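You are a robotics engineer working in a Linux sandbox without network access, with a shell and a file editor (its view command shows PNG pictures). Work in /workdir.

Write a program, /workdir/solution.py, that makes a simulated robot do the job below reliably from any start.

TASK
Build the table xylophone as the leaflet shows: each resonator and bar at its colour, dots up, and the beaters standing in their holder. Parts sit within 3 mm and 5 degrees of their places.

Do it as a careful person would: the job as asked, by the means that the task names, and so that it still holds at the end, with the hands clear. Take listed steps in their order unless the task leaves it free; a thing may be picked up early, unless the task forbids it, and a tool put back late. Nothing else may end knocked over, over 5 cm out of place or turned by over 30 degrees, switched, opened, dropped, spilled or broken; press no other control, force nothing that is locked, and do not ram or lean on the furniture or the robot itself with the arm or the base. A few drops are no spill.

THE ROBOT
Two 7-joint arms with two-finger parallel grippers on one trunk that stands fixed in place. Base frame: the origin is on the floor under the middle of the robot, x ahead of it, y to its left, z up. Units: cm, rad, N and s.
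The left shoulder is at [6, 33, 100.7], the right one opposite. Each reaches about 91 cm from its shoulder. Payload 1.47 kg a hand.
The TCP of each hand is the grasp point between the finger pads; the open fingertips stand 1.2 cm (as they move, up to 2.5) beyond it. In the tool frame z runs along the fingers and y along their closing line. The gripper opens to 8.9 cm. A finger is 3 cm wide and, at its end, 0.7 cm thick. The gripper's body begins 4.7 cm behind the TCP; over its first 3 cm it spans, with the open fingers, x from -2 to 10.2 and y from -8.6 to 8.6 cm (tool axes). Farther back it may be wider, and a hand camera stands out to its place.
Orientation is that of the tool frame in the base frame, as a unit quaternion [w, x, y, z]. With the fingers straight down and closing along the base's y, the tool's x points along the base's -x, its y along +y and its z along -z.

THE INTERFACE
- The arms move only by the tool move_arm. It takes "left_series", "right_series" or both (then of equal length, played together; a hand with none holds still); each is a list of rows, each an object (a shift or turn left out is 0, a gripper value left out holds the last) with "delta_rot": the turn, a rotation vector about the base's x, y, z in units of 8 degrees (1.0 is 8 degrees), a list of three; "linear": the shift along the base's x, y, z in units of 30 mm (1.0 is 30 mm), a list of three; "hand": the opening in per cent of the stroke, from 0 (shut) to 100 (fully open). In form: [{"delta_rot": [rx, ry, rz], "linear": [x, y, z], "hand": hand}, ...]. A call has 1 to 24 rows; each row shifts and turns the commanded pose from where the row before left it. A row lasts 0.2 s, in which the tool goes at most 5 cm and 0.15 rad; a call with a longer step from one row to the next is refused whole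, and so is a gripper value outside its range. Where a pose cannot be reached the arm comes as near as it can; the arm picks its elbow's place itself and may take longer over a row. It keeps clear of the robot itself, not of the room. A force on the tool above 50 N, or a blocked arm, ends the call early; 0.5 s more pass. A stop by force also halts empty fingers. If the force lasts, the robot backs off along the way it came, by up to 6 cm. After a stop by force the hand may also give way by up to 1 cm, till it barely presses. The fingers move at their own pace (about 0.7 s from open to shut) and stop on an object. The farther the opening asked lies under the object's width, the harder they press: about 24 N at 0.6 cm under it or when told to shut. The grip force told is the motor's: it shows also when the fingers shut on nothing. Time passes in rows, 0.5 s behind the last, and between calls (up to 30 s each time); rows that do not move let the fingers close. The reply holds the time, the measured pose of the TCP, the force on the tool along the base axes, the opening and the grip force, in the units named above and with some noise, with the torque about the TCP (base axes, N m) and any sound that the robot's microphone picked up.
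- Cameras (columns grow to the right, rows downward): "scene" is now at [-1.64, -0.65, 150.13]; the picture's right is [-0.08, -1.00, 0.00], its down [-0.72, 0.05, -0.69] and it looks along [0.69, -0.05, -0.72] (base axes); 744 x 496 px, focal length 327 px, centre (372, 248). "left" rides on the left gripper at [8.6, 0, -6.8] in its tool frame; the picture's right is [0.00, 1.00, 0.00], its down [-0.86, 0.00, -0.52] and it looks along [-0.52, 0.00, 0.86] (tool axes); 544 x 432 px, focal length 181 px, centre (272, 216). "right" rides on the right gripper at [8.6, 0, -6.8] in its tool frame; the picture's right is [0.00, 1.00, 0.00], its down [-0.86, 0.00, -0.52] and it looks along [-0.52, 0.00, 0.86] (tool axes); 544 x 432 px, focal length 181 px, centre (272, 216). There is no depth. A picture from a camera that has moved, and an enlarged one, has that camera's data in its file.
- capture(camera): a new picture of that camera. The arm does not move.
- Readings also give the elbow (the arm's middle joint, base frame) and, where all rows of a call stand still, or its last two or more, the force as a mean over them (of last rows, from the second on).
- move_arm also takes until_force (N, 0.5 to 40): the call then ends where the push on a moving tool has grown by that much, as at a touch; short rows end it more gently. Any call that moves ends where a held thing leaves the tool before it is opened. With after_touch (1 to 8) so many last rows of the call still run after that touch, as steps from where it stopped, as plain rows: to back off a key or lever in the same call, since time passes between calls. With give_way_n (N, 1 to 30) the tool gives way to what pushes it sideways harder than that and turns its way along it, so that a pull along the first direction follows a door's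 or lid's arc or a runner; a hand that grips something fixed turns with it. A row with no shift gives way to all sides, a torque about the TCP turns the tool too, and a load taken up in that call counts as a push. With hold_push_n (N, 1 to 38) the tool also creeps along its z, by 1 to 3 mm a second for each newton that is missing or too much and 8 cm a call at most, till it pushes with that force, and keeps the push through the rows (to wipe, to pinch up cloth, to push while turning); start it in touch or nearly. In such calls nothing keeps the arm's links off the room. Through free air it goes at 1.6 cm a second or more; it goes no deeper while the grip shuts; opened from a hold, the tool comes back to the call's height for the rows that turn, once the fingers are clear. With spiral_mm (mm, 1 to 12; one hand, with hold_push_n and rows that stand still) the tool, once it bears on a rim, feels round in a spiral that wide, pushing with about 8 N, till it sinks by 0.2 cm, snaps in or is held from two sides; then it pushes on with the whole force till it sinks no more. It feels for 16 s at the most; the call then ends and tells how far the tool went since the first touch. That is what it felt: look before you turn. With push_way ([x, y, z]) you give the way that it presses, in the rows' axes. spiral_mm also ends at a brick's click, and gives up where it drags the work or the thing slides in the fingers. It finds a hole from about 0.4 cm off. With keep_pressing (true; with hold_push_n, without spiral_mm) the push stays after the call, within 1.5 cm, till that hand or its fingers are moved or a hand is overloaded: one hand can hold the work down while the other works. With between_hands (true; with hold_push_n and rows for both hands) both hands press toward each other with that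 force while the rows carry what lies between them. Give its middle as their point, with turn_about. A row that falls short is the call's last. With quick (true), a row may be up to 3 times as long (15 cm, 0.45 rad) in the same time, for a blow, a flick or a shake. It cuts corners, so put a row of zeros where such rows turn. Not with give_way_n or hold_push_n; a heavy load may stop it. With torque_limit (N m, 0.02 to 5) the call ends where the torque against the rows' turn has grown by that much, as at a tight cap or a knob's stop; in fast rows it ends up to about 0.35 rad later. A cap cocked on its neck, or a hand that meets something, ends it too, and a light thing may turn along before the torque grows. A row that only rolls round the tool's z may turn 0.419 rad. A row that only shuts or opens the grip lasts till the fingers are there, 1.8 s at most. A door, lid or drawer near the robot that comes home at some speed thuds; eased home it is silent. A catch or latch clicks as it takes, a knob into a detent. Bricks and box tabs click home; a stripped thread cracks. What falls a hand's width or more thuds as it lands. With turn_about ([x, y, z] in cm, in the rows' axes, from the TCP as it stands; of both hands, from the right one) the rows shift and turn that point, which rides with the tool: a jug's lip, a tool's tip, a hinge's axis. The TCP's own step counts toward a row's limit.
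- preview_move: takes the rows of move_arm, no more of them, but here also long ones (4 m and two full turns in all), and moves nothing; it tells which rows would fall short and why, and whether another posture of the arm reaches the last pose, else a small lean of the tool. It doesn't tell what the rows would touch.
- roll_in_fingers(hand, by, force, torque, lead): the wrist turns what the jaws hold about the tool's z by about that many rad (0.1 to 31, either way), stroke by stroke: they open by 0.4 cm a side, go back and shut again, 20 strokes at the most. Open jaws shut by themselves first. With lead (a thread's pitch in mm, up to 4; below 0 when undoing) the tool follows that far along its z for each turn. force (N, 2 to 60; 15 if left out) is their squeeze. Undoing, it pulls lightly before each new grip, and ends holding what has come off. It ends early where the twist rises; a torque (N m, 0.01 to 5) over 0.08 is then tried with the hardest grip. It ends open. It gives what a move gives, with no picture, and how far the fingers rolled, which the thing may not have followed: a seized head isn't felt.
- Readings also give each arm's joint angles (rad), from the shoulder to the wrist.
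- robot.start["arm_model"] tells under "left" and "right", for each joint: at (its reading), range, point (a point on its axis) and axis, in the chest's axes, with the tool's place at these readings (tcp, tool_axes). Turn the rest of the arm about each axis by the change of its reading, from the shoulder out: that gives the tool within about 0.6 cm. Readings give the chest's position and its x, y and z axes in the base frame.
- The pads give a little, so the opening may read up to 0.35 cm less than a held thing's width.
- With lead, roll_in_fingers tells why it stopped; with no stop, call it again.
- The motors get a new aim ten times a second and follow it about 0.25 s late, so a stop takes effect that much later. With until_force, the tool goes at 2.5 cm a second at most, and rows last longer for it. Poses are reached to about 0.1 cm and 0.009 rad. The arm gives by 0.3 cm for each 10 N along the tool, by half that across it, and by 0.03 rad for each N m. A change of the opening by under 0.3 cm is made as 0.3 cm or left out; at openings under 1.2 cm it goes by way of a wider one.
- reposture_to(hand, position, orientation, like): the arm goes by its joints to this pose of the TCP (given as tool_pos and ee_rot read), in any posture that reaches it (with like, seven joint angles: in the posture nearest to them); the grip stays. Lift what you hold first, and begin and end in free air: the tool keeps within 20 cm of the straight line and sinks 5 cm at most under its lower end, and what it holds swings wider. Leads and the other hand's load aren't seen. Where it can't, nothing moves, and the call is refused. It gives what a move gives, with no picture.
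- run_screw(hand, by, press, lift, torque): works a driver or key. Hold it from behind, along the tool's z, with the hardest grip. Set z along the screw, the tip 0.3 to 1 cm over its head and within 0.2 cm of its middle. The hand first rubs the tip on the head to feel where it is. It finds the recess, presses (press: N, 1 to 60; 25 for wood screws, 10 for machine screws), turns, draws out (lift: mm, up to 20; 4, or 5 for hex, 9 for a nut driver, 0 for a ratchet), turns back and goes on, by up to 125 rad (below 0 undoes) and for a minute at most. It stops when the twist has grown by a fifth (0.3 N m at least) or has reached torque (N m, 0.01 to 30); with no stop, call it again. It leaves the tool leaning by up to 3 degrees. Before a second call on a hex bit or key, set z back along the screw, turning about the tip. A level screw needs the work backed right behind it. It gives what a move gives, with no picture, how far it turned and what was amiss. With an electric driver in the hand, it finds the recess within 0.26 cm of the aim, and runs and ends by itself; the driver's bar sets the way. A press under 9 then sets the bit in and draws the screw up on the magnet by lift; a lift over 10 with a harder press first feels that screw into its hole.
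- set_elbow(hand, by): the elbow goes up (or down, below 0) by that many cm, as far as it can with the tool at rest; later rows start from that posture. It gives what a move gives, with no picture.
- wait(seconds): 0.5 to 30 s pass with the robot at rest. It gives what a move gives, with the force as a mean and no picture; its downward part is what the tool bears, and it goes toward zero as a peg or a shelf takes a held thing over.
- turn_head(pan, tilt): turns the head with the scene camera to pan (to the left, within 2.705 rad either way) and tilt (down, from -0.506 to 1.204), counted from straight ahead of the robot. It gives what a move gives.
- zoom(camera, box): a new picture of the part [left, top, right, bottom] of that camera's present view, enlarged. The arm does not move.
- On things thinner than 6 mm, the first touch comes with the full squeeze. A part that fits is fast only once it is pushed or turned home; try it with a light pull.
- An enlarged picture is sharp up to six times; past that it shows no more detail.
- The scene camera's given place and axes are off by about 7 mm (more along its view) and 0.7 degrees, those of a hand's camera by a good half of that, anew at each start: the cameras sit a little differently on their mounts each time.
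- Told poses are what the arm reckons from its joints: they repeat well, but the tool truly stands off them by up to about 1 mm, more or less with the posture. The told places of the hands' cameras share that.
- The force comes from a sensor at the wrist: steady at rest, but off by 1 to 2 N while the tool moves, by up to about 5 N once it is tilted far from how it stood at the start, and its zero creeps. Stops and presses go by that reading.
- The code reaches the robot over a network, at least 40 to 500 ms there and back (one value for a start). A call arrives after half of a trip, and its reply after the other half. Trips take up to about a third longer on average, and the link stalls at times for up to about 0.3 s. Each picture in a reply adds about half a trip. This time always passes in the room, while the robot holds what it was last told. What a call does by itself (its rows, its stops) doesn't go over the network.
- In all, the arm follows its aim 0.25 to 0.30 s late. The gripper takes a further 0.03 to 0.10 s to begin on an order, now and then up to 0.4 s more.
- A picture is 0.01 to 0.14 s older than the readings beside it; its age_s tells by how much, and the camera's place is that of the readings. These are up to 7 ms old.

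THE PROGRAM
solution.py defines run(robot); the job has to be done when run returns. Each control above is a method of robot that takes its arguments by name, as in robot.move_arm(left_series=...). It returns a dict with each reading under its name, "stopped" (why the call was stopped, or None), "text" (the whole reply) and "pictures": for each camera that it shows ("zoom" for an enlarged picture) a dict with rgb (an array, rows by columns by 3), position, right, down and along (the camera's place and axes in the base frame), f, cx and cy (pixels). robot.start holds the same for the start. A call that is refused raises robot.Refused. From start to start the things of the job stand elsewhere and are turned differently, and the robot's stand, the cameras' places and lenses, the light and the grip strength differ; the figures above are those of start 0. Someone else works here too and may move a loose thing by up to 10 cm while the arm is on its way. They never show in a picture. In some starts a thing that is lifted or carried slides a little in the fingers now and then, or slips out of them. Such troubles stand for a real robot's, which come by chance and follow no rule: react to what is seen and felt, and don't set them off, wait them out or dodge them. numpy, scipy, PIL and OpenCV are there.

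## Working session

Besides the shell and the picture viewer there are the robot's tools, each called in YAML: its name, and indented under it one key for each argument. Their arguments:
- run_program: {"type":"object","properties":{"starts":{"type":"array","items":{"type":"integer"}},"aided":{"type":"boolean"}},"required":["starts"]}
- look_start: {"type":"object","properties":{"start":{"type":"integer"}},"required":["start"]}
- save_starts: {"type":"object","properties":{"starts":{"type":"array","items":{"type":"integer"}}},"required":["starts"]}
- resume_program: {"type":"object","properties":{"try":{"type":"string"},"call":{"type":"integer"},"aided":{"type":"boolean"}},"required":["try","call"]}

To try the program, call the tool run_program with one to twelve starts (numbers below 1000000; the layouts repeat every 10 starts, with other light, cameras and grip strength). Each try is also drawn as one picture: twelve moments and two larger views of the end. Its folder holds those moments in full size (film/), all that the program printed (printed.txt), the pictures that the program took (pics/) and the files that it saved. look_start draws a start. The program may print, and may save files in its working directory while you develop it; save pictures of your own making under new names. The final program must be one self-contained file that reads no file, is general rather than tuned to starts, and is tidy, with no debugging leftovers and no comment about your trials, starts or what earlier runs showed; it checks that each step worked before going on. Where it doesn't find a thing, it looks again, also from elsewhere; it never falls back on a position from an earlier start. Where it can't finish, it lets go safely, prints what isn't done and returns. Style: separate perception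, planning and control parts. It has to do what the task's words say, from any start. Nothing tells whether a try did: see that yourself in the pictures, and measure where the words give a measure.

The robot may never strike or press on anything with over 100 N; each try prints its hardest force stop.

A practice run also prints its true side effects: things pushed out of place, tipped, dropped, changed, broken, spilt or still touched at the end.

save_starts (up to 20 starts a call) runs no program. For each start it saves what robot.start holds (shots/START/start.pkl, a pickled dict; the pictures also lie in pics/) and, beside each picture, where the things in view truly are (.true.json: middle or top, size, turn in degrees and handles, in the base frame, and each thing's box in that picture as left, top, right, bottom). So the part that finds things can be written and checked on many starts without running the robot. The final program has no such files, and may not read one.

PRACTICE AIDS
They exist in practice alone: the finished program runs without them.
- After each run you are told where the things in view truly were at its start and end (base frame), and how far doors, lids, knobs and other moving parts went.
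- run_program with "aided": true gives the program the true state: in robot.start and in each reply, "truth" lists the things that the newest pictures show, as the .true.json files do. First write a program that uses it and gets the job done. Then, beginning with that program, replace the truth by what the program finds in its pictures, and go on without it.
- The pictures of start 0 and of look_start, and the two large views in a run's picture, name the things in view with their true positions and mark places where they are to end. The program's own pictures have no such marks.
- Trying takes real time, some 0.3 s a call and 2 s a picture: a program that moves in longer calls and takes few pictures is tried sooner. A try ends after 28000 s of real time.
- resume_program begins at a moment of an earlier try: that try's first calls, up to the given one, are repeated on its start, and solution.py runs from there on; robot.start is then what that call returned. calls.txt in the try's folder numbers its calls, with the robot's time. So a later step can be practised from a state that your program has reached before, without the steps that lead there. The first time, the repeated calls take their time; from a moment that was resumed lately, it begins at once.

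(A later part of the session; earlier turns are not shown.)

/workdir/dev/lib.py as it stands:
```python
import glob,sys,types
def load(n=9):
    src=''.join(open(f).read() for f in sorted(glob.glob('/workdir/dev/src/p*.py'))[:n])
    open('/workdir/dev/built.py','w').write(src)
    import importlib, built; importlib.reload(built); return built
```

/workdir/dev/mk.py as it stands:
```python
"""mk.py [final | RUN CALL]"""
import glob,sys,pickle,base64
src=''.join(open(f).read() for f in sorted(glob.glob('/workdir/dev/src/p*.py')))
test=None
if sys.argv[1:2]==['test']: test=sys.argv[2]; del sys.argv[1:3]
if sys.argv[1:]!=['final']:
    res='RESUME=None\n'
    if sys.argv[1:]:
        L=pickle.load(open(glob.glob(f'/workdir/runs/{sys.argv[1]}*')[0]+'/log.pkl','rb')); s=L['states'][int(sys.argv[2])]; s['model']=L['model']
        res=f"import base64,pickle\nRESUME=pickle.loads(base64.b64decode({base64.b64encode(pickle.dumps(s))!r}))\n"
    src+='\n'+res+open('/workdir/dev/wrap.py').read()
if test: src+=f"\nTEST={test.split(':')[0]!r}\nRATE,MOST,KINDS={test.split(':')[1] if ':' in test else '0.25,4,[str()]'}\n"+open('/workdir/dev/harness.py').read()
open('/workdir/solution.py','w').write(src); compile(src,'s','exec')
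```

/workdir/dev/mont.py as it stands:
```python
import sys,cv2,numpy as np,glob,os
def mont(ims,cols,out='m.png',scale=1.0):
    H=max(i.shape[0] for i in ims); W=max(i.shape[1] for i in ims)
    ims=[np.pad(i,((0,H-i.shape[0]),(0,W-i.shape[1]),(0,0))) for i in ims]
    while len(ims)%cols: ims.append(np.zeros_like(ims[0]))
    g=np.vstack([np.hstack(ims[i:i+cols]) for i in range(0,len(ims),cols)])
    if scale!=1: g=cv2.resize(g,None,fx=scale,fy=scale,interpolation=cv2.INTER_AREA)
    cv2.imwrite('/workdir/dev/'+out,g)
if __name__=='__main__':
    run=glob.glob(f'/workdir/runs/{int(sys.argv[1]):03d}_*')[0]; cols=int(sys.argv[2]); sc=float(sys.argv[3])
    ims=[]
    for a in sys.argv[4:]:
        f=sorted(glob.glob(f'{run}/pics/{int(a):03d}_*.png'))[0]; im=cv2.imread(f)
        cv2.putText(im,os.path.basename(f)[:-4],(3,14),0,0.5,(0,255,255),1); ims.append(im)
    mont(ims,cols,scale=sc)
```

```bash
cd /workdir/dev; cp -r src src_v5; export OMP_NUM_THREADS=1; cat rp.py; (time python3 t9.py 0 0 10 11 12 13 14 > new9c_a.txt 2>&1) 2>&1 | grep real & (python3 t9.py 0 0 15 16 17 18 19 > new9c_b.txt 2>&1); wait; cat new9c_a.txt new9c_b.txt | tail -30; echo; tail -12 new9b.txt
```

```text
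import lib; B=lib.load(); from built import *
import pickle,glob,sys,time,viz
from mont import mont
np.set_printoptions(precision=2,suppress=True,linewidth=200)
class FA:
    def __init__(s,read,hand):
        s.hand=hand; s.pose=shift(*read[hand+'_tool_pos']); s.pose[:3,:3]=Rotation.from_quat(np.roll(read[hand+'_ee_rot'],-1)).as_matrix(); s.width=read[hand+'_width']
_c={}
def runlog(run):
    d=glob.glob(f'/workdir/runs/{run}*')[0]
    if d not in _c: _c[d]=pickle.load(open(d+'/log.pkl','rb'))
    return d,_c[d]
def mkworld(s):
    w=World(); arms={h:FA(s['read'],h) for h in HANDS}; w.table_height=s['h']
    for t,(l,h) in zip([w.frame]+w.parts,s['things']): t.local=l; t.holder=None if h is None else w.frame if h=='frame' else arms[h]
    w.seated.update({w.parts[i]:x for i,x in s['seated'].items()}); return w,arms
def picfile(d,L,call):
    f=sorted(glob.glob(f'{d}/pics/*.png'),key=lambda p:int(p.split('/')[-1].split('_')[0]))
    i=[l['call'] for l in L['looks']].index(call); p=f[i-len(L['looks'])]
    import json; j=json.load(open(p[:-3]+'json')); assert np.allclose(j['position'],L['looks'][i]['pic']['position'],atol=.02),(len(f),len(L['looks']))
    return p
def moment(run,call):
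    d,L=runlog(run); s=next(l for l in L['looks'] if l['call']==call); w,arms=mkworld(s)
    pic=dict(s['pic'],rgb=cv2.imread(picfile(d,L,call))[:,:,::-1])
    C=Cameras(None,arms,w); C.mounts=s['mounts']; C.tints=dict(s['tints']); v=C._view(s['cam'],pic); v.rgb=pic['rgb']; v.cam=s['cam']
    return w,arms,v
def named(w,n): return next(t for t in [w.frame]+w.parts if t.name.startswith(n))
def overlay(v,things=(),fits=(),S=2,crop=None):
    im=cv2.resize(v.rgb[:,:,::-1],None,fx=S,fy=S,interpolation=cv2.INTER_CUBIC)
    for t,p in things:
        viz.dots(im,v.project(moved(p,t.outline(moved(inv(p),v.eye))['point']))[0],(255,255,0),0.7,S)
    viz.draw(B,v,fits,S,im)
    return im if crop is None else im[int(crop[1]*S):int(crop[3]*S),int(crop[0]*S):int(crop[2]*S)]
if __name__=='__main__':
    # rp.py RUN COLS SCALE crop|- calls...
    crop=None if sys.argv[4]=='-' else list(map(int,sys.argv[4].split(','))); ims=[]
    for c in sys.argv[5:]:
        w,a,v=moment(sys.argv[1],int(c)); im=overlay(v,[(t,t.pose) for t in w.parts if t.local is not None and t.holder in a.values()],S=float(sys.argv[3]),crop=crop).copy()
        cv2.putText(im,c,(3,14),0,0.5,(0,255,255),1); ims.append(im)
    mont(ims,int(sys.argv[2]))
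real	1m19.912s
 A  beater 2        l STAGE [56.  7.] c1.8/0.0 pick az-74 p42 r0 o3.2 place az40 p42 r0 lift12 1.2s
  orange bar      r STAGE [62.  0.] c0.4/0.0 pick az3 p56 r-0 o4.5 place az-0 p56 r0 lift12 1.5s
  beater 1        r  c1.0/0.0 pick az40 p42 r0 o3.2 place az6 p46 r0 lift23 0.4s
  beater 2        r  c0.9/0.0 pick az40 p42 r0 o3.2 place az14 p46 r0 lift23 0.3s
15
 A  beater 1        r STAGE [56. 23.] c2.2/0.7 pick az83 p43 r7 o1.7 place az60 p42 r0 lift5 2.4s
 A  beater 2        l STAGE [ 53. -23.] c2.5/1.1 pick az-75 p44 r-15 o1.7 place az-60 p42 r0 lift2 2.0s
  beater 1        r  c1.0/0.2 pick az60 p42 r0 o3.2 place az1 p46 r0 lift26 0.7s
  beater 2        l  c1.2/0.0 pick az-60 p42 r0 o3.2 place az-29 p46 r0 lift16 0.5s
16
 A  beater 1        l STAGE [ 56. -29.] c1.8/0.3 pick az-89 p42 r-0 o3.2 place az-60 p42 r0 lift8 1.3s
 A  beater 2        r STAGE [59. 16.] c1.6/0.0 pick az89 p42 r-0 o1.7 place az80 p42 r0 lift5 1.9s
  beater 1        r  c1.3/0.0 pick az-60 p42 r0 o3.2 place az16 p46 r0 lift16 0.5s
  beater 2        r  c1.0/0.0 pick az80 p42 r0 o3.2 place az16 p46 r0 lift23 0.4s
17
 A  beater 1        l STAGE [ 53. -23.] c2.3/0.8 pick az-84 p44 r-15 o1.7 place az-60 p42 r0 lift3 3.1s
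 A  beater 2        r STAGE [56. -1.] c1.6/0.2 pick az86 p42 r-0 o1.7 place az60 p42 r0 lift5 1.9s
  beater 1        r  c1.4/0.0 pick az-60 p42 r0 o3.2 place az22 p46 r0 lift16 0.6s
  beater 2        r  c1.0/0.0 pick az60 p42 r0 o3.2 place az15 p46 r0 lift23 0.6s
18
 A  beater 1        l STAGE [56.  5.] c2.8/0.7 pick az-74 p31 r-7 o1.7 place az60 p30 r0 lift15 2.1s
 A  beater 2        r STAGE [56. -7.] c1.7/0.3 pick az87 p42 r0 o3.2 place az60 p42 r0 lift2 2.2s
  beater 1        r  c0.9/0.0 pick az60 p42 r0 o3.2 place az9 p46 r0 lift23 0.5s
  beater 2        r  c1.0/0.0 pick az60 p42 r0 o3.2 place az9 p46 r0 lift23 0.6s
19
 A  beater 1        l STAGE [53. 23.] c2.3/0.3 pick az-87 p30 r-0 o1.7 place az60 p30 r0 lift14 2.6s
 A  beater 2        r STAGE [ 55. -21.] c1.4/0.0 pick az91 p42 r0 o3.2 place az20 p42 r0 lift2 2.1s
  purple bar      l  c2.6/0.6 pick az-28 p62 r0 o4.5 place az10 p62 r0 lift16 0.3s
  beater 1        r  c0.9/0.0 pick az60 p42 r0 o3.2 place az10 p46 r0 lift23 0.4s
  beater 2        r  c1.0/0.0 pick az20 p42 r0 o3.2 place az10 p46 r0 lift23 0.3s

  beater 2        r  c1.0/0.0 pick az60 p42 r0 o3.2 place az15 p46 r0 lift23 0.6s
18
 A  beater 1        l STAGE [56.  5.] c2.8/0.7 pick az-74 p31 r-7 o1.7 place az60 p30 r0 lift15 1.8s
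 A  beater 2        r STAGE [56. -7.] c1.7/0.3 pick az87 p42 r0 o3.2 place az60 p42 r0 lift2 2.0s
  beater 1        r  c0.9/0.0 pick az60 p42 r0 o3.2 place az9 p46 r0 lift23 0.5s
  beater 2        r  c1.0/0.0 pick az60 p42 r0 o3.2 place az9 p46 r0 lift23 0.6s
19
 A  beater 1        l STAGE [53. 23.] c2.3/0.3 pick az-87 p30 r-0 o1.7 place az60 p30 r0 lift14 2.1s
 A  beater 2        r STAGE [ 55. -21.] c1.4/0.0 pick az91 p42 r0 o3.2 place az20 p42 r0 lift2 1.9s
  purple bar      l  c2.6/0.6 pick az-28 p62 r0 o4.5 place az10 p62 r0 lift16 0.5s
  beater 1        r  c0.9/0.0 pick az60 p42 r0 o3.2 place az10 p46 r0 lift23 0.5s
  beater 2        r  c1.0/0.0 pick az20 p42 r0 o3.2 place az10 p46 r0 lift23 0.4s
```

```bash
cd /workdir/dev; export OMP_NUM_THREADS=1; grep -c NONE new9c_a.txt new9c_b.txt; grep -i -E "no plan|fail|None" new9c_*.txt | head; python3 mk.py test "drop:0.4,8,['resonator','bar']"; cat wrap.py; cat sm.py; cat tr.sh
```

```text
new9c_a.txt:0
new9c_b.txt:0


# ---------------- development wrapper ----------------
import builtins, pickle, time, traceback, os, sys
np.set_printoptions(precision=2, suppress=True, linewidth=200)
_LOG = open("out.txt", "w"); _S = dict(calls=0, b=None, looks=[], t0=time.process_time())
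def log(*a): builtins.print(*a, file=_LOG, flush=True)
def print(*a): builtins.print(*a); log("##", _S['calls'], *a)
def desc(T): return f"{T[:3,3]} az{heading(T[:3,2]):.1f} p{np.degrees(np.arccos(-T[2,2])):.1f} r{np.degrees(np.arcsin(T[2,1])):.1f}"
def snapshot():
    b = _S['b']; w = b.world
    nm = lambda h: None if h is None else 'frame' if h is w.frame else h.hand
    return dict(h=w.table_height, things=[(t.local, nm(t.holder)) for t in [w.frame] + w.parts], seated={w.parts.index(p): s for p, s in w.seated.items()},
                mounts=dict(b.cameras.mounts), tints=dict(b.cameras.tints), area=b.area, parked={h: a.parked for h, a in b.arms.items()},
                read={k: v for k, v in b.link.readings.items() if k not in ('pictures', 'text', 'truth')}, call=_S['calls'])
_call = Link.call
def call(self, control, **k):
    _S['calls'] += 1
    try: r = _call(self, control, **k)
    except Setback as e: _S['calls'] -= 1; log('   REFUSED', e); raise
    if control not in ('capture', 'zoom', 'turn_head'):
        h = k.get('hand') or ('left' if 'left_series' in k else 'right'); a = _S['b'].arms[h]
        log(f"{_S['calls']:4d} t{r['time_s']:.0f} {control[:4]} {h[0]} n{len(k.get(h+'_series',[]))} {desc(a.pose)} w{a.width} F{r[h+'_contact_force']}", 'G' if 'until_force' in k else '', (r['stopped'] or '')[:150], ' '.join(l for l in r['text'].split('\n') if 'sound' in l.lower())[:150])
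    return r
Link.call = call
_view = Cameras._view
def view_(self, camera, picture):
    v = _view(self, camera, picture); s = snapshot(); s['cam'] = camera; s['truth'] = self.link.readings.get('truth'); s['pic'] = {k: x for k, x in picture.items() if k != 'rgb'}; _S['looks'].append(s)
    log(f"{_S['calls']:4d} look {camera}"); return v
Cameras._view = view_
_track = track
def track(world, thing, views, pose, doubt, reach, axes=np.eye(3)):
    f = _track(world, thing, views, pose, doubt, reach, axes); fn = sys._getframe(1).f_code.co_name
    if fn in ('follow_held','follow_frame') and reach >= 0.6 or fn not in ('follow_frame', 'follow_held', 'seated_pose', 'follow_loose'): return f
    if fn in ('follow_frame', 'follow_held', 'seated_pose') or fn == 'follow_loose' and (thing is _S.get('part') or f.support < 0.6):
        log(f"       {fn} {thing.name} {step_between(pose, thing.like(f.pose, pose) if thing is not world.frame else f.pose)} s{f.support:.2f} n{f.count}")
    return f
_fh = follow_held
def follow_held(world, part, view, gripped):
    p = _fh(world, part, view, gripped)
    if p is None or gap_between(p, gripped)[0] > 0.2 or gap_between(p, gripped)[1] > 2: log("       SLID", None if p is None else step_between(np.eye(4), inv(gripped) @ p))
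    return p
_ex = Builder.examine
def ex(self, part):
    a = part.pose; t = time.process_time(); _ex(self, part); p = part.local; _S.setdefault('exams', []).append((_S['calls'], part.name))
    log(f"-- {_S['calls']} exam {part.name} {a[:3,3]} z{a[:3,2]} ->", None if p is None else f"{p[:3,3]} z{p[:3,2]} {'LEAN' * part.leaning(self.world.table_height)}", f"{time.process_time()-t:.0f}s")
Builder.examine = ex
_co = Builder.carry_out
def co(self, plan):
    _S['part'] = plan.part
    log(f"== {_S['calls']} cpu{time.process_time()-_S['t0']:.0f} {plan.part.name} {plan.hand} c{plan.cost:.1f}/{plan.grasp.cost:.1f} {'STAGE' if plan.spot is not None else ''} pick {desc(plan.carry[0])} o{plan.opening} place {desc(plan.carry[-1])}")
    _S.setdefault('states', {})[_S['calls']] = snapshot()
    return _co(self, plan)
Builder.carry_out = co
_init = Builder.__init__
def init(self, robot):
    if RESUME: robot.start.setdefault('arm_model', RESUME['model']); [robot.start.setdefault(k, v) for k, v in RESUME['read'].items()]
    _init(self, robot); _S['b'] = self
    if RESUME:
        s = RESUME; w = self.world; _S['calls'] = s['call']
        def bearings():
            w.table_height = s['h']
            for t, (l, h) in zip([w.frame] + w.parts, s['things']): t.local = l; t.holder = None if h is None else w.frame if h == 'frame' else self.arms[h]
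            w.seated.update({w.parts[i]: x for i, x in s['seated'].items()}); self.cameras.mounts = s['mounts']; self.cameras.tints = s['tints']; self.area = s['area']
            for h, a in self.arms.items(): a.parked = s['parked'][h]
        self.get_ready = bearings
Builder.__init__ = init
_run = run
def run(robot):
    try: _run(robot)
    except Exception: print(traceback.format_exc())
    log('cpu', round(time.process_time() - _S['t0']), 'calls', _S['calls'])
    pickle.dump(dict(looks=_S['looks'], states=_S.get('states'), exams=_S.get('exams', []), end=snapshot(), model=robot.start['arm_model']), open('log.pkl', 'wb'))
# compact summary of runs: per transfer, number of touches and slides
import sys,glob,re
for r in sys.argv[1:]:
  for d in sorted(glob.glob(f'/workdir/runs/{r}*')):
    print('---',d.split('/')[-1]); cur=None; out=[]
    for l in open(d+'/out.txt'):
        if l.startswith('=='):
            p=l.split(); name=l[l.index(p[2])+len(p[2]):].split(' c')[0].strip().replace(' resonator','R').replace(' bar','B').replace('pin rail ','rail').replace('beater ','bt').replace(' left','<').replace(' right','>')
            cur=[f"{p[1]}:{name}{'S' if 'STAGE' in l else ''}",0,[]]; out.append(cur)
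        elif cur is None: continue
        elif 'force on the tool' in l and not cur[0].split(':')[1].startswith('bt') or 'force on the tool' in l and float(l.split('[')[1].split(']')[0].split()[2])>84: cur[1]+=1
        elif 'SLID' in l: cur[2].append('slid'+re.sub(' +',' ',l.split('SLID')[1].strip()))
        elif 'left the tool' in l and not l.startswith('##'): cur[2].append('SLIP@'+l.split()[0]+' z'+l.split('[')[1].split(']')[0].split()[2])
        elif 'REFUSED' in l: cur[2].append('REF')
        elif l.startswith('##') and 'left the tool' not in l and 'Not in' not in l: cur[2].append(l[3:70].strip().replace('Trying again: ',''))
    print(' | '.join(f"{c[0]}{' x%d'%c[1] if c[1] else ''}{' '+' '.join(c[2][:4]) if c[2] else ''}" for c in out if c[1] or c[2] or 'S' in c[0][-1]))
#!/bin/bash
# compact trace of a run from a call on: tr.sh RUN FROM TO
awk -v a=$2 -v b=${3:-9999} '/^(==|##)/{c=$2} /^ *[0-9]+ /{c=$1} c>=a&&c<=b' /workdir/runs/$1*/out.txt | grep -E '^(==|##|--)|follow_loose|REFUSED|SLID|stopped' | sed -E 's/Trying again: //; s/things aren.t where they were/MOVED/; s/ +/ /g; s/cpu[0-9]+ //; s/ r-?0\.[0-9]//g; s/(\.[0-9])[0-9]/\1/g; s/stopped in row.*(force|left the).*/STOP \1/; s/resonator/res/; s/follow_loose/fl/' | cut -c1-135
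```

run_program:
  starts: [30,32,33,36]
  aided: true

```text
start 30: the program ran to its end; ended at 1505 s after 831 calls; force stops 0; side effects: none; picture: runs/024_start30/film.png
truly, at the start (base frame, cm): xylophone frame middle [81.9, 0.4, 79.4], turned -91.0 degrees; pin rail middle [53.0, -5.2, 76.0], turned -92.0 degrees; pin rail middle [60.4, 3.5, 76.0], turned -87.0 degrees; red resonator middle [58.8, -32.7, 78.1], turned 87.0 degrees; red dot bar middle [77.4, 26.3, 74.7], turned -92.0 degrees; orange resonator middle [55.8, 32.2, 77.6], turned 85.0 degrees; orange dot bar middle [73.3, -38.4, 74.7], turned -93.0 degrees; yellow resonator middle [56.7, -43.7, 77.2], turned 75.0 degrees; yellow dot bar middle [73.2, 39.3, 74.7], turned -90.0 degrees; green resonator middle [69.9, 52.3, 77.1], turned 105.0 degrees; green dot bar middle [73.6, -25.9, 74.7], turned -95.0 degrees; teal resonator middle [60.0, -24.2, 76.7], turned 120.0 degrees; teal dot bar middle [76.2, -46.1, 74.7], turned -104.0 degrees; blue resonator middle [60.7, 40.1, 76.4], turned 91.0 degrees; blue dot bar middle [72.4, 34.0, 74.7], turned -94.0 degrees; purple resonator middle [53.5, -32.7, 76.2], turned 93.0 degrees
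truly, at the end (base frame, cm): xylophone frame middle [81.9, 0.4, 79.4], turned -91.0 degrees; pin rail middle [86.7, 2.1, 85.4], turned -94.0 degrees; pin rail middle [77.2, 2.3, 85.4], turned -88.0 degrees; red resonator middle [82.3, 16.8, 80.7], turned 130.0 degrees; red dot bar middle [82.3, 16.9, 86.2], turned -91.0 degrees; orange resonator middle [82.2, 12.6, 81.2], turned 87.0 degrees; orange dot bar middle [82.2, 12.7, 86.2], turned -91.0 degrees; yellow resonator middle [82.1, 8.6, 81.6], turned 115.0 degrees; yellow dot bar middle [82.1, 8.5, 86.2], turned -91.0 degrees; green resonator middle [82.1, 4.3, 81.7], turned 85.0 degrees; green dot bar middle [82.0, 4.4, 86.2], turned -91.0 degrees; teal resonator middle [81.9, 0.1, 82.1], turned 130.0 degrees; teal dot bar middle [82.0, 0.2, 86.2], turned -91.0 degrees; blue resonator middle [81.9, -4.2, 82.4], turned 49.0 degrees; blue dot bar middle [81.8, -4.1, 86.2], turned -91.0 degrees; purple dot bar middle [81.7, -8.2, 86.2], turned -91.0 degrees
DROPPED red resonator [ 58.29 -32.08  89.33]
Trying again: dropped.
DROPPED red resonator [ 58.26 -31.97  93.82]
Trying again: dropped.
DROPPED red resonator [ 60.35 -27.43  94.67]
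Trying again: dropped.
DROPPED orange resonator [54.85 32.41 90.5 ]
Trying again: dropped.
DROPPED red resonator [57.07 33.   86.94]
Trying again: dropped.
DROPPED teal resonator [ 63.75 -18.17  82.56]
Trying again: dropped.
DROPPED red resonator [ 56.35 -26.75  81.52]
Trying again: dropped.
DROPPED purple resonator [ 52.67 -32.88  92.3 ]
Trying again: dropped.
The xylophone is built.

start 32: the program ran to its end; ended at 1576 s after 873 calls; force stops 0; side effects: none; picture: runs/024_start32/film.png
truly, at the start (base frame, cm): xylophone frame middle [77.9, 1.1, 79.4], turned -93.0 degrees; pin rail middle [51.8, -0.8, 76.0], turned -91.0 degrees; pin rail middle [60.6, 1.9, 76.0], turned -92.0 degrees; red resonator middle [57.0, -31.4, 78.1], turned 95.0 degrees; red dot bar middle [73.2, 26.9, 74.7], turned -91.0 degrees; orange resonator middle [54.2, 32.3, 77.6], turned 88.0 degrees; orange dot bar middle [74.2, -39.2, 74.7], turned -92.0 degrees; yellow resonator middle [55.2, -46.2, 77.2], turned 82.0 degrees; yellow dot bar middle [76.0, 38.5, 74.7], turned -86.0 degrees; green resonator middle [54.3, 46.0, 77.1], turned 54.0 degrees; green dot bar middle [75.8, -26.2, 74.7], turned -89.0 degrees; teal resonator middle [57.4, -19.9, 76.7], turned 94.0 degrees; teal dot bar middle [78.0, -49.0, 74.7], turned -121.0 degrees; blue resonator middle [60.9, 37.4, 76.4], turned 93.0 degrees; blue dot bar middle [76.7, 32.5, 74.7], turned -87.0 degrees; purple resonator middle [59.0, -38.6, 76.2], turned 76.0 degrees
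truly, at the end (base frame, cm): xylophone frame middle [77.9, 1.1, 79.4], turned -93.0 degrees; pin rail middle [73.3, 3.3, 85.4], turned -90.0 degrees; pin rail middle [82.8, 2.7, 85.4], turned -96.0 degrees; red resonator middle [78.8, 17.6, 80.7], turned 117.0 degrees; red dot bar middle [79.0, 17.6, 86.2], turned -94.0 degrees; orange resonator middle [78.6, 13.4, 81.2], turned 88.0 degrees; orange dot bar middle [78.7, 13.4, 86.2], turned -93.0 degrees; yellow resonator middle [78.3, 9.3, 81.6], turned -48.0 degrees; yellow dot bar middle [78.5, 9.3, 86.2], turned -94.0 degrees; green resonator middle [78.1, 4.9, 81.7], turned 121.0 degrees; green dot bar middle [78.1, 5.1, 86.2], turned -93.0 degrees; teal resonator middle [77.9, 0.9, 82.1], turned -109.0 degrees; teal dot bar middle [77.8, 1.0, 86.2], turned -93.0 degrees; blue resonator middle [77.6, -3.4, 82.4], turned 54.0 degrees; blue dot bar middle [77.6, -3.2, 86.2], turned -93.0 degrees; purple resonator middle [77.4, -7.6, 82.6], turned 109.0 degrees
DROPPED yellow resonator [ 54.32 -46.02  89.83]
Trying again: dropped.
Trying again: the right arm didn't get through: stopped in row 3 (right hand): the held thing left the tool; the commanded pose is now the measured one.
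DROPPED green resonator [55.45 42.55 94.18]
Trying again: dropped.
DROPPED green resonator [55.54 42.6  89.36]
Trying again: dropped.
DROPPED green resonator [55.93 50.31 88.7 ]
Trying again: dropped.
DROPPED teal resonator [ 56.72 -20.29  82.98]
Trying again: dropped.
DROPPED teal resonator [ 52.88 -20.68  84.03]
Trying again: dropped.
DROPPED teal resonator [ 49.2  -25.71  80.95]
Trying again: dropped.
DROPPED teal resonator [ 56.61 -24.39  91.46]
Trying again: dropped.
Trying again: the pink resonator doesn't go in.
The xylophone is built.

start 33: the program ran to its end; ended at 1162 s after 750 calls; force stops 0; side effects: none; picture: runs/024_start33/film.png
truly, at the start (base frame, cm): xylophone frame middle [78.9, -0.8, 79.4], turned -85.0 degrees; pin rail middle [56.2, 0.0, 76.0], turned -89.0 degrees; pin rail middle [60.4, 0.0, 76.0], turned -88.0 degrees; red resonator middle [57.8, -32.7, 78.1], turned 76.0 degrees; red dot bar middle [73.1, 26.6, 74.7], turned -94.0 degrees; orange resonator middle [67.0, 33.4, 77.6], turned 94.0 degrees; orange dot bar middle [77.6, -38.9, 74.7], turned -91.0 degrees; yellow resonator middle [60.1, -48.2, 77.2], turned 114.0 degrees; yellow dot bar middle [72.7, 38.3, 74.7], turned -90.0 degrees; green resonator middle [53.2, 36.8, 77.1], turned 102.0 degrees; green dot bar middle [75.0, -26.4, 74.7], turned -86.0 degrees; teal resonator middle [61.3, -26.3, 76.7], turned 101.0 degrees; teal dot bar middle [75.9, -45.0, 74.7], turned -96.0 degrees; blue resonator middle [57.7, 42.7, 76.4], turned 73.0 degrees; blue dot bar middle [83.5, 33.0, 74.7], turned -89.0 degrees; purple resonator middle [61.8, -39.7, 76.2], turned 61.0 degrees
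truly, at the end (base frame, cm): xylophone frame middle [78.9, -0.8, 79.4], turned -85.0 degrees; pin rail middle [74.0, 0.6, 85.4], turned -82.0 degrees; pin rail middle [83.5, 1.4, 85.4], turned -88.0 degrees; red resonator middle [77.5, 15.5, 80.7], turned 96.0 degrees; red dot bar middle [77.4, 15.7, 86.2], turned -84.0 degrees; orange resonator middle [77.8, 11.5, 81.2], turned 161.0 degrees; orange dot bar middle [77.8, 11.5, 86.2], turned -84.0 degrees; yellow resonator middle [78.2, 7.2, 81.6], turned -94.0 degrees; yellow dot bar middle [78.2, 7.4, 86.2], turned -85.0 degrees; green resonator middle [78.7, 3.1, 81.7], turned 65.0 degrees; green dot bar middle [78.5, 3.2, 86.2], turned -85.0 degrees; teal resonator middle [78.9, -1.1, 82.1], turned 133.0 degrees; teal dot bar middle [78.9, -0.9, 86.2], turned -85.0 degrees; blue resonator middle [79.3, -5.4, 82.4], turned -101.0 degrees; blue dot bar middle [79.2, -5.1, 86.2], turned -85.0 degrees; purple resonator middle [79.8, -9.5, 82.6], turned 95.0 degrees
DROPPED orange resonator [66.2  33.38 84.97]
Trying again: dropped.
DROPPED orange resonator [67.01 31.7  95.32]
Trying again: dropped.
DROPPED yellow resonator [ 59.13 -48.12  84.07]
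Trying again: dropped.
DROPPED green resonator [52.35 36.93 91.38]
Trying again: dropped.
DROPPED teal resonator [ 61.64 -24.97  93.47]
Trying again: dropped.
DROPPED teal resonator [ 61.81 -24.    82.83]
Trying again: dropped.
DROPPED teal resonator [ 63.51 -21.61  93.51]
Trying again: dropped.
DROPPED blue resonator [56.9  42.77 84.32]
Trying again: dropped.
The xylophone is built.

start 36: the program ran to its end; ended at 1246 s after 787 calls; force stops 0; side effects: none; picture: runs/024_start36/film.png
truly, at the start (base frame, cm): xylophone frame middle [78.8, -0.6, 79.4], turned -88.0 degrees; pin rail middle [56.4, 2.7, 76.0], turned -89.0 degrees; pin rail middle [61.3, -0.1, 76.0], turned -91.0 degrees; red resonator middle [56.9, -31.1, 78.1], turned 91.0 degrees; red dot bar middle [75.8, 27.1, 74.7], turned -88.0 degrees; orange resonator middle [60.2, 31.4, 77.6], turned 93.0 degrees; orange dot bar middle [76.6, -38.6, 74.7], turned -90.0 degrees; yellow resonator middle [71.1, -53.0, 77.2], turned 75.0 degrees; yellow dot bar middle [75.8, 38.1, 74.7], turned -82.0 degrees; green resonator middle [58.8, 44.5, 77.1], turned 100.0 degrees; green dot bar middle [78.0, -26.4, 74.7], turned -93.0 degrees; teal resonator middle [56.2, -20.4, 76.7], turned 108.0 degrees; teal dot bar middle [77.8, -44.7, 74.7], turned -84.0 degrees; blue resonator middle [61.3, 39.1, 76.4], turned 85.0 degrees; blue dot bar middle [75.0, 32.1, 74.7], turned -90.0 degrees; purple resonator middle [65.1, -45.1, 76.2], turned 78.0 degrees
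truly, at the end (base frame, cm): xylophone frame middle [78.8, -0.6, 79.4], turned -88.0 degrees; pin rail middle [83.4, 1.5, 85.4], turned -91.0 degrees; pin rail middle [74.0, 1.2, 85.4], turned -85.0 degrees; red resonator middle [78.2, 15.9, 80.7], turned 115.0 degrees; red dot bar middle [78.2, 16.1, 86.2], turned -88.0 degrees; orange resonator middle [78.3, 11.7, 81.2], turned 69.0 degrees; orange dot bar middle [78.3, 11.8, 86.2], turned -88.0 degrees; yellow resonator middle [78.5, 7.5, 81.6], turned 114.0 degrees; yellow dot bar middle [78.5, 7.7, 86.2], turned -88.0 degrees; green resonator middle [78.7, 3.3, 81.7], turned 79.0 degrees; green dot bar middle [78.6, 3.5, 86.2], turned -89.0 degrees; teal resonator middle [78.8, -0.8, 82.1], turned 116.0 degrees; teal dot bar middle [78.8, -0.7, 86.2], turned -88.0 degrees; blue resonator middle [78.9, -5.0, 82.4], turned 52.0 degrees; blue dot bar middle [78.9, -4.9, 86.2], turned -88.0 degrees; purple resonator middle [79.0, -9.2, 82.6], turned 121.0 degrees
DROPPED green resonator [57.9  44.43 92.3 ]
Trying again: dropped.
DROPPED purple resonator [ 64.13 -44.97  84.75]
Trying again: dropped.
DROPPED pink resonator [59.44 25.72 85.54]
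Trying again: dropped.
DROPPED pink resonator [59.64 25.67 88.18]
Trying again: dropped.
DROPPED pink resonator [61.66 21.53 91.97]
Trying again: dropped.
DROPPED pink resonator [57.28 25.62 80.05]
Trying again: dropped.
DROPPED pink resonator [55.44 28.45 79.79]
Trying again: dropped.
DROPPED pink resonator [55.29 21.57 85.54]
Trying again: dropped.
The xylophone is built.
```

```bash
cd /workdir/dev; python3 sm.py 024 | cut -c1-1500; ./tr.sh 024_start32 0 420 | grep -v " fl " | tail -45; python3 mk.py test "drop:0.6,8,['bar']"
```

```text
--- 024_start30
27:redR< 39 DROPPED red resonator [ 58.29 -32.08  89.33] 39 dropped. | 53:redR< 67 DROPPED red resonator [ 58.26 -31.97  93.82] 67 dropped. | 81:redR< 95 DROPPED red resonator [ 60.35 -27.43  94.67] 95 dropped. | 109:orangeR< 123 DROPPED orange resonator [54.85 32.41 90.5 ] 123 dropped. | 159:redR>S x1 | 192:redR< 205 DROPPED red resonator [57.07 33.   86.94] 205 dropped. | 266:redR>S x1 slidNone | 299:tealR<S 313 DROPPED teal resonator [ 63.75 -18.17  82.56] 313 dropped. | 327:redR< 341 DROPPED red resonator [ 56.35 -26.75  81.52] 341 dropped. | 420:purpleR> 434 DROPPED purple resonator [ 52.67 -32.88  92.3 ] 434 dropped. | 536:bt1<S | 557:bt2>S | 641:orangeB>S x1 | 774:bt1> slid[-0.04 -0.23 -0. 0.33 0.78 -0. ] | 800:bt2> slid[-0.02 -0.22 0.03 0.11 0.42 -0. ] 831 The xylophone is built.
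--- 024_start32
67:yellowR> 81 DROPPED yellow resonator [ 54.32 -46.02  89.83] 81 dropped. | 88:yellowR> SLIP@97 z79.31 | 104:yellowR> x1 | 134:greenR< 148 DROPPED green resonator [55.45 42.55 94.18] 148 dropped. | 162:greenR< 175 DROPPED green resonator [55.54 42.6  89.36] 175 dropped. | 189:greenR< 202 DROPPED green resonator [55.93 50.31 88.7 ] 202 dropped. | 216:greenR<S x1 | 256:tealR> 270 DROPPED teal resonator [ 56.72 -20.29  82.98] 270 dropped. | 284:tealR>S 297 DROPPED teal resonator [ 52.88 -20.68  84.03] 297 dropped. | 304:tealR> 316 DROPPED teal resonator [ 49.2  -25.71  80.95] 316 dropped. | 323:tealR>S x1 | 340:tealR> 353 DROPPED teal resonator [ 56.61 -24.39  91.46] 353 dropped. | 410:purpleR> x2 slid[-0.23 -0.04 0. 0. -0. -0. ] | 442:pinkR> x13 slid[-0.06 -0.06 -0.62 -0. -2.39 -0. ] slid[-0.25 -0.03 0.06 0. 0.05 0. ] 532 the pink resonator doesn't go in. | 606:bt1<S | 626:bt2>S | 842:bt2> 873 The xylophone is built.
--- 024_start33
49:orangeR< 62 DROPPED orange resonator [66.2  33.38 84.97] 62 dropped. | 76:orangeR< 89 DROPPED orange resonator [67.01 31.7  95.32] 89 dropped. | 103:yellowR> 117 DROPPED yellow resonator [ 59.13 -48.12  84.07] 117 dropped. | 154:greenR< 168 DROPPED green resonator [52.35 36.93 91.38] 168 dropped. | 223:tealR> 237 DROPPED teal resonator [ 61.64 -24.97  93.47] 237 dropped. | 251:tealR< 265 DROPPED teal resonator [ 61.81 -24.    82.83] 265 dropped. | 279:tealR< 293 DROPPED teal resonator [ 63.51 -21.61  93.51] 293 dropped. | 307:tealR>S x1 | 344:blueR< 358 DROPPED blue resonator [56.9  42.77 84.32] 358 dropped. | 372:blueR< x1 | 489:bt1<S | 509:bt2>S | 719:bt2> 750 The xylophone is built.
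--- 024_start36
67:yellowR> slid[-0.15 -0.09 -0.11 -0.01 0.06 0. ] | 89:greenR< 103 DROPPED green resonator [57.9  44.43 92.3 ] 103 dropped. | 183:purpleR> 197 DROPPED purple resonator [ 64.13 -44.97  84.75] 197 dropped. | 211:pinkR> 224 DROPPED pink resonator [59.44 25.72 85.54] 224 dropped. | 238:pinkR> 252 DROPPED pink resonator [59.64 25.67 88.18] 252 dropped. | 266:pinkR> 280 DROPPED pink resonator [61.66 21.53 91.97] 280 dropped. | 294:pinkR<S 307 DROPPED pink resonator [57.28 25.62 80.05] 307 dropped. | 321:pinkR<S 334 DROPPED pink resonator [55.44 28.45 79.79] 334 dropped. SLIP@335 z83.14 | 349:pinkR<S 362 DROPPED pink resonator [55.29 21.57 85.54] 362 dropped. | 376:pinkR>S x1 | 417:purpleR>S x1 | 455:rail1< x1 slid[-0.11 0.01 -0.18 0.09 -0.63 0.23] slid[ 0.07 0.12 -0.29 0.27 -0.42 -0.43] | 514:bt1<S | 534:bt2>S | 756:bt2> 787 The xylophone is built.
== 27 red res left c0.3/0.0 pick [ 56.3 -30.8 83.8 ] az-42.5 p50.0 o5.0 place [78.1 17.9 86.5] az-23.5 p50.0
== 45 orange res left c0.5/0.0 pick [53.3 32.5 82.9 ] az-9.1 p50.0 o5.0 place [77.9 13.6 87.5] az-12.9 p50.0
== 67 yellow res right c0.4/0.0 pick [ 54.5 -46.0 82.0] az-4.8 p50.0 o5.0 place [77.8 8.7 86.5] az37.0 p50.0
## 81 DROPPED yellow res [ 54.3 -46.0 89.8]
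## 81 dropped.
== 88 yellow res right c1.6/0.3 pick [ 49.0 -53.1 77.3] az55.6 p20.2 o5.0 place [77.2 8.3 86.2] az36.5 p65.9
 97 t187 move r n3 [ 49.4 -53.2 79.3] az56.9 p20.2 w2.4 F[0.1, -0.2, 0.0] STOP left the
## 97 the right arm didn't get through: STOP left the
== 104 yellow res right c1.7/0.2 pick [ 49.4 -53.4 77.1] az58.3 p28.2 o5.0 place [77.5 8.5 86.4] az36.5 p57.9
 120 t231 move r n24 [77.5 8.5 90.8] az36.8 p58.0 w3.4 F[-0.4, -0.4, 0.2] G STOP force
== 134 green res left c0.6/0.0 pick [53.4 45.9 81.6] az7.1 p50.0 o5.0 place [77.4 5.3 86.7] az-23.4 p50.0
## 148 DROPPED green res [55.4 42.5 94.1]
## 148 dropped.
-- 162 exam green res [56.3 42.5 80.1] z[0. 0. 1.] -> [56.3 42.5 80.1] z[0. 0. 1.] 1s
== 162 green res left c0.5/0.0 pick [55.5 42.5 81.6] az-3.3 p50.0 o5.0 place [77.3 5.3 86.8] az-23.5 p49.9
## 175 DROPPED green res [55.5 42.6 89.3]
## 175 dropped.
-- 189 exam green res [55.9 49.2 75.9] z[-0.0 1. 0.0] -> [55.8 49.2 75.8] z[-0.0 0.9 0.0] 1s
== 189 green res left c2.0/0.3 pick [55.7 50.3 77.3] az-85.8 p20.0 o5.0 place [76.8 5.5 86.8] az-23.5 p65.9
## 202 DROPPED green res [55.9 50.3 88.7 ]
## 202 dropped.
-- 216 exam green res [53.0 61.4 75.9] z[-0.3 -0.9 0.0] -> [53. 61.4 76.0] z[-0.3 -0.9 0.0] 1s
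== 216 green res left c0.9/0.2 STAGE pick [52.5 60.2 77.3 ] az69.9 p27.9 o5.0 place [ 56.7 -29.1 81.6] az-50.0 p58.0
 231 t418 move l n13 [ 56.7 -29.1 81.6] az-50.5 p57.9 w3.4 F[0.0, -0.1, 1.1] G STOP force
== 234 green res left c0.4/0.0 pick [ 57.1 -29.8 81.6] az-51.0 p50.0 o5.0 place [77.5 5.5 86.5] az-43.5 p49.9
== 256 teal res right c0.3/0.0 pick [ 56.6 -20.2 81. ] az25.3 p50.0 o5.0 place [77.3 0.2 86.3] az47.1 p49.9
## 270 DROPPED teal res [ 56.7 -20.2 82.9]
## 270 dropped.
-- 284 exam teal res [ 53.6 -18.3 75.9] z[-0.9 0.2 0.0] -> [ 52.6 -17.9 77.5] z[-0.8 0.2 0.4] LEAN 1s
== 284 teal res right c1.1/0.0 STAGE pick [ 51.6 -17.9 79.0] az30.7 p18.1 r14.7 o5.0 place [ 56.7 -24.2 81.1 ] az20.0 p50.0
## 297 DROPPED teal res [ 52.8 -20.6 84.0]
## 297 dropped.
== 304 teal res right c1.1/0.2 pick [ 48.9 -25.6 77.1] az7.5 p27.2 o5.0 place [77.1 -0.0 86.4] az46.6 p57.9
## 316 DROPPED teal res [ 49.2 -25.7 80.9]
## 316 dropped.
== 323 teal res right c1.1/0.3 STAGE pick [ 50.1 -24.5 77.4 ] az6.2 p19.2 o5.0 place [ 56.1 -24.4 80.7] az20.0 p66.0
 337 t618 move r n13 [ 56.1 -24.4 80.4] az20.0 p66.1 w3.4 F[-0.3, 0.2, 0.7] G STOP force
== 340 teal res right c0.3/0.0 pick [ 56.5 -24.3 81. ] az17.6 p50.0 o5.0 place [77.3 0.2 86.5] az46.6 p49.9
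## 353 DROPPED teal res [ 56.6 -24.3 91.4]
## 353 dropped.
-- 367 exam teal res [ 57.3 -24.2 79.4] z[ 0. -0. 1.] -> [ 57.4 -24.2 79.4] z[0. 0. 1.] 1s
== 367 teal res right c0.4/0.0 pick [ 56.6 -24.4 80.9] az12.3 p50.0 o5.0 place [77.2 0.3 86.5] az36.6 p49.9
== 388 blue res left c0.5/0.0 pick [60.2 37.4 80.3] az-4.3 p50.0 o5.0 place [77.0 -2.7 86.4] az-43.4 p50.0
== 410 purple res right c0.4/0.0 pick [ 58.2 -38.7 79.8] az8.0 p50.0 o5.0 place [76.7 -8.0 86.4] az36.8 p49.9
```

run_program:
  starts: [31,34,35,37]
  aided: true

```text
start 31: the program ran to its end; ended at 1029 s after 619 calls; force stops 0; side effects: none; picture: runs/025_start31/film.png
truly, at the start (base frame, cm): xylophone frame middle [82.3, 0.8, 79.4], turned -92.0 degrees; pin rail middle [54.9, 1.2, 76.0], turned -88.0 degrees; pin rail middle [59.8, -0.3, 76.0], turned -93.0 degrees; red resonator middle [59.1, -32.1, 78.1], turned 69.0 degrees; red dot bar middle [74.0, 26.7, 74.7], turned -91.0 degrees; orange resonator middle [55.2, 31.7, 77.6], turned 94.0 degrees; orange dot bar middle [74.2, -38.2, 74.7], turned -98.0 degrees; yellow resonator middle [53.8, -44.4, 77.2], turned 98.0 degrees; yellow dot bar middle [75.9, 38.4, 74.7], turned -96.0 degrees; green resonator middle [58.2, 46.2, 77.1], turned 126.0 degrees; green dot bar middle [79.3, -25.8, 74.7], turned -94.0 degrees; teal resonator middle [65.1, -26.8, 76.7], turned 73.0 degrees; teal dot bar middle [76.4, -49.0, 74.7], turned -63.0 degrees; blue resonator middle [62.1, 33.8, 76.4], turned 55.0 degrees; blue dot bar middle [76.1, 32.0, 74.7], turned -90.0 degrees; purple resonator middle [57.0, -38.5, 76.2], turned 109.0 degrees
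truly, at the end (base frame, cm): xylophone frame middle [82.3, 0.8, 79.4], turned -92.0 degrees; pin rail middle [77.5, 2.9, 85.4], turned -89.0 degrees; pin rail middle [87.0, 2.5, 85.4], turned -96.0 degrees; red resonator middle [83.0, 17.3, 80.7], turned 88.0 degrees; red dot bar middle [83.0, 17.4, 86.2], turned -92.0 degrees; orange resonator middle [82.7, 13.1, 81.2], turned 97.0 degrees; orange dot bar middle [82.8, 13.3, 86.2], turned -92.0 degrees; yellow resonator middle [82.6, 9.1, 81.6], turned 142.0 degrees; yellow dot bar middle [82.5, 9.1, 86.2], turned -92.0 degrees; green resonator middle [82.5, 4.8, 81.7], turned 94.0 degrees; green dot bar middle [82.3, 4.9, 86.2], turned -93.0 degrees; teal resonator middle [82.2, 0.6, 82.1], turned 93.0 degrees; teal dot bar middle [82.2, 0.7, 86.2], turned -92.0 degrees; blue resonator middle [82.1, -3.7, 82.4], turned 31.0 degrees; blue dot bar middle [82.0, -3.5, 86.2], turned -92.0 degrees; purple dot bar middle [81.7, -7.7, 86.2], turned -93.0 degrees
DROPPED yellow bar [75.03 36.79 92.48]
Trying again: dropped.
DROPPED purple bar [71.01 50.15 83.91]
Trying again: dropped.
The xylophone is built.

start 34: the program ran to its end; ended at 1185 s after 748 calls; force stops 0; side effects: none; picture: runs/025_start34/film.png
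truly, at the start (base frame, cm): xylophone frame middle [83.5, 0.2, 79.4], turned -91.0 degrees; pin rail middle [54.2, -10.5, 76.0], turned -89.0 degrees; pin rail middle [60.0, 0.9, 76.0], turned -86.0 degrees; red resonator middle [57.8, -32.8, 78.1], turned 89.0 degrees; red dot bar middle [75.0, 25.9, 74.7], turned -92.0 degrees; orange resonator middle [52.7, 26.6, 77.6], turned 96.0 degrees; orange dot bar middle [73.2, -39.0, 74.7], turned -87.0 degrees; yellow resonator middle [53.4, -45.1, 77.2], turned 85.0 degrees; yellow dot bar middle [79.2, 39.1, 74.7], turned -90.0 degrees; green resonator middle [53.0, 41.0, 77.1], turned 95.0 degrees; green dot bar middle [73.2, -26.5, 74.7], turned -93.0 degrees; teal resonator middle [59.6, -22.0, 76.7], turned 102.0 degrees; teal dot bar middle [70.7, -47.4, 74.7], turned -75.0 degrees; blue resonator middle [60.4, 33.9, 76.4], turned 74.0 degrees; blue dot bar middle [73.1, 31.4, 74.7], turned -92.0 degrees; purple resonator middle [58.7, -42.3, 76.2], turned 83.0 degrees
truly, at the end (base frame, cm): xylophone frame middle [83.5, 0.2, 79.4], turned -91.0 degrees; pin rail middle [88.3, 1.9, 85.4], turned -94.0 degrees; pin rail middle [78.8, 2.1, 85.4], turned -88.0 degrees; red resonator middle [83.8, 16.8, 80.7], turned 120.0 degrees; red dot bar middle [83.7, 16.8, 86.2], turned -92.0 degrees; orange resonator middle [83.7, 12.5, 81.2], turned 96.0 degrees; orange dot bar middle [83.6, 12.5, 86.2], turned -91.0 degrees; yellow dot bar middle [83.6, 8.3, 86.2], turned -90.0 degrees; green resonator middle [83.6, 4.2, 81.7], turned 61.0 degrees; green dot bar middle [83.6, 4.2, 86.2], turned -91.0 degrees; teal resonator middle [83.4, -0.1, 82.1], turned 105.0 degrees; teal dot bar middle [83.5, 0.0, 86.2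], turned -92.0 degrees; blue resonator middle [83.4, -4.3, 82.4], turned 41.0 degrees; blue dot bar middle [83.4, -4.3, 86.2], turned -91.0 degrees; purple dot bar middle [83.3, -8.3, 86.2], turned -91.0 degrees; pink resonator middle [83.2, -12.7, 82.8], turned 77.0 degrees
DROPPED red bar [73.95 25.96 81.94]
Trying again: dropped.
DROPPED green bar [ 70.55 -26.21  87.91]
Trying again: dropped.
DROPPED green bar [ 71.82 -26.29  91.94]
Trying again: dropped.
DROPPED green bar [ 70.43 -25.83  89.84]
Trying again: dropped.
DROPPED green bar [ 71.93 -26.03  82.85]
Trying again: dropped.
DROPPED green bar [ 70.54 -25.47  80.02]
Trying again: dropped.
DROPPED green bar [ 72.32 -25.89  85.73]
Trying again: dropped.
DROPPED green bar [ 68.38 -19.99  88.29]
Trying again: dropped.
The xylophone is built.

start 35: the program ran to its end; ended at 1405 s after 738 calls; force stops 0; side effects: none; picture: runs/025_start35/film.png
truly, at the start (base frame, cm): xylophone frame middle [77.4, -0.8, 79.4], turned -90.0 degrees; pin rail middle [55.1, -0.6, 76.0], turned -87.0 degrees; pin rail middle [61.6, 0.5, 76.0], turned -90.0 degrees; red resonator middle [53.3, -28.4, 78.1], turned 100.0 degrees; red dot bar middle [78.0, 26.3, 74.7], turned -94.0 degrees; orange resonator middle [62.2, 31.6, 77.6], turned 84.0 degrees; orange dot bar middle [77.4, -37.1, 74.7], turned -91.0 degrees; yellow resonator middle [58.5, -48.9, 77.2], turned 89.0 degrees; yellow dot bar middle [82.0, 38.3, 74.7], turned -97.0 degrees; green resonator middle [57.0, 49.1, 77.1], turned 63.0 degrees; green dot bar middle [74.4, -25.9, 74.7], turned -88.0 degrees; teal resonator middle [63.0, -32.6, 76.7], turned 114.0 degrees; teal dot bar middle [73.4, -47.0, 74.7], turned -102.0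 degrees; blue resonator middle [53.0, 29.6, 76.4], turned 85.0 degrees; blue dot bar middle [77.4, 32.0, 74.7], turned -90.0 degrees; purple resonator middle [56.0, -38.2, 76.2], turned 90.0 degrees
truly, at the end (base frame, cm): xylophone frame middle [77.4, -0.8, 79.4], turned -90.0 degrees; pin rail middle [82.1, 1.1, 85.4], turned -93.0 degrees; pin rail middle [72.6, 1.1, 85.4], turned -87.0 degrees; red resonator middle [77.3, 15.7, 80.7], turned 122.0 degrees; red dot bar middle [77.3, 15.8, 86.2], turned -89.0 degrees; orange resonator middle [77.2, 11.6, 81.2], turned 83.0 degrees; orange dot bar middle [77.2, 11.6, 86.2], turned -89.0 degrees; yellow resonator middle [77.3, 7.3, 81.6], turned 133.0 degrees; yellow dot bar middle [77.3, 7.5, 86.2], turned -90.0 degrees; green resonator middle [77.3, 3.1, 81.7], turned 13.0 degrees; green dot bar middle [77.4, 3.3, 86.2], turned -90.0 degrees; teal resonator middle [77.4, -1.0, 82.1], turned 133.0 degrees; teal dot bar middle [77.3, -0.9, 86.2], turned -90.0 degrees; blue resonator middle [77.3, -5.2, 82.4], turned 60.0 degrees; blue dot bar middle [77.3, -5.1, 86.2], turned -90.0 degrees; purple resonator middle [77.4, -9.4, 82.6], turned 114.0 degrees
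DROPPED red bar [73.55 26.59 84.73]
Trying again: dropped.
DROPPED red bar [71.99 26.7  88.44]
Trying again: dropped.
DROPPED green bar [ 71.78 -25.02  92.54]
Trying again: dropped.
DROPPED green bar [ 68.78 -23.22  89.  ]
Trying again: dropped.
DROPPED green bar [ 66.7  -22.9   90.65]
Trying again: dropped.
DROPPED green bar [ 66.02 -22.64  88.39]
Trying again: dropped.
DROPPED green bar [ 67.01 -22.97  81.08]
Trying again: dropped.
DROPPED green bar [ 66.02 -22.59  90.07]
Trying again: dropped.
The xylophone is built.

start 37: the program ran to its end; ended at 1328 s after 848 calls; force stops 0; side effects: none; picture: runs/025_start37/film.png
truly, at the start (base frame, cm): xylophone frame middle [78.7, 1.0, 79.4], turned -90.0 degrees; pin rail middle [52.2, -3.0, 76.0], turned -89.0 degrees; pin rail middle [58.3, -0.3, 76.0], turned -94.0 degrees; red resonator middle [58.2, -32.8, 78.1], turned 84.0 degrees; red dot bar middle [74.6, 26.3, 74.7], turned -92.0 degrees; orange resonator middle [55.6, 33.0, 77.6], turned 81.0 degrees; orange dot bar middle [77.3, -38.5, 74.7], turned -96.0 degrees; yellow resonator middle [54.7, -44.7, 77.2], turned 96.0 degrees; yellow dot bar middle [71.6, 38.4, 74.7], turned -99.0 degrees; green resonator middle [57.0, 45.4, 77.1], turned 65.0 degrees; green dot bar middle [73.2, -25.8, 74.7], turned -87.0 degrees; teal resonator middle [60.6, -25.0, 76.7], turned 83.0 degrees; teal dot bar middle [74.3, -49.0, 74.7], turned -82.0 degrees; blue resonator middle [58.1, 39.0, 76.4], turned 115.0 degrees; blue dot bar middle [75.0, 32.1, 74.7], turned -90.0 degrees; purple resonator middle [64.1, -39.4, 76.2], turned 87.0 degrees
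truly, at the end (base frame, cm): xylophone frame middle [78.7, 1.0, 79.4], turned -90.0 degrees; pin rail middle [73.9, 2.8, 85.4], turned -87.0 degrees; pin rail middle [83.4, 2.8, 85.4], turned -93.0 degrees; red resonator middle [78.8, 17.6, 80.7], turned 110.0 degrees; red dot bar middle [78.7, 17.6, 86.2], turned -91.0 degrees; orange resonator middle [78.8, 13.3, 81.2], turned 74.0 degrees; orange dot bar middle [78.8, 13.4, 86.2], turned -90.0 degrees; yellow resonator middle [78.8, 9.1, 81.6], turned 146.0 degrees; yellow dot bar middle [78.7, 9.2, 86.2], turned -90.0 degrees; green resonator middle [78.7, 4.9, 81.7], turned 25.0 degrees; green dot bar middle [78.7, 5.0, 86.2], turned -90.0 degrees; teal resonator middle [78.7, 0.7, 82.1], turned 104.0 degrees; teal dot bar middle [78.6, 0.8, 86.2], turned -90.0 degrees; blue resonator middle [78.7, -3.6, 82.4], turned 78.0 degrees; blue dot bar middle [78.5, -3.4, 86.2], turned -90.0 degrees; purple dot bar middle [78.6, -7.6, 86.2], turned -90.0 degrees
Trying again: the right arm didn't get through: stopped in row 6 (right hand): the held thing left the tool; the commanded pose is now the measured one.
Trying again: things aren't where they were.
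Trying again: things aren't where they were.
Trying again: things aren't where they were.
Trying again: things aren't where they were.
DROPPED red bar [71.8  26.51 80.  ]
Trying again: dropped.
DROPPED red bar [73.22 26.19 80.14]
Trying again: dropped.
DROPPED orange bar [ 74.58 -38.24  82.08]
Trying again: dropped.
DROPPED orange bar [ 72.83 -37.99  89.9 ]
Trying again: dropped.
DROPPED teal bar [ 73.12 -49.27  85.06]
Trying again: dropped.
DROPPED teal bar [ 71.69 -49.39  90.69]
Trying again: dropped.
DROPPED teal bar [ 73.22 -49.11  88.05]
Trying again: dropped.
DROPPED teal bar [ 73.86 -41.73  85.11]
Trying again: dropped.
The xylophone is built.
```

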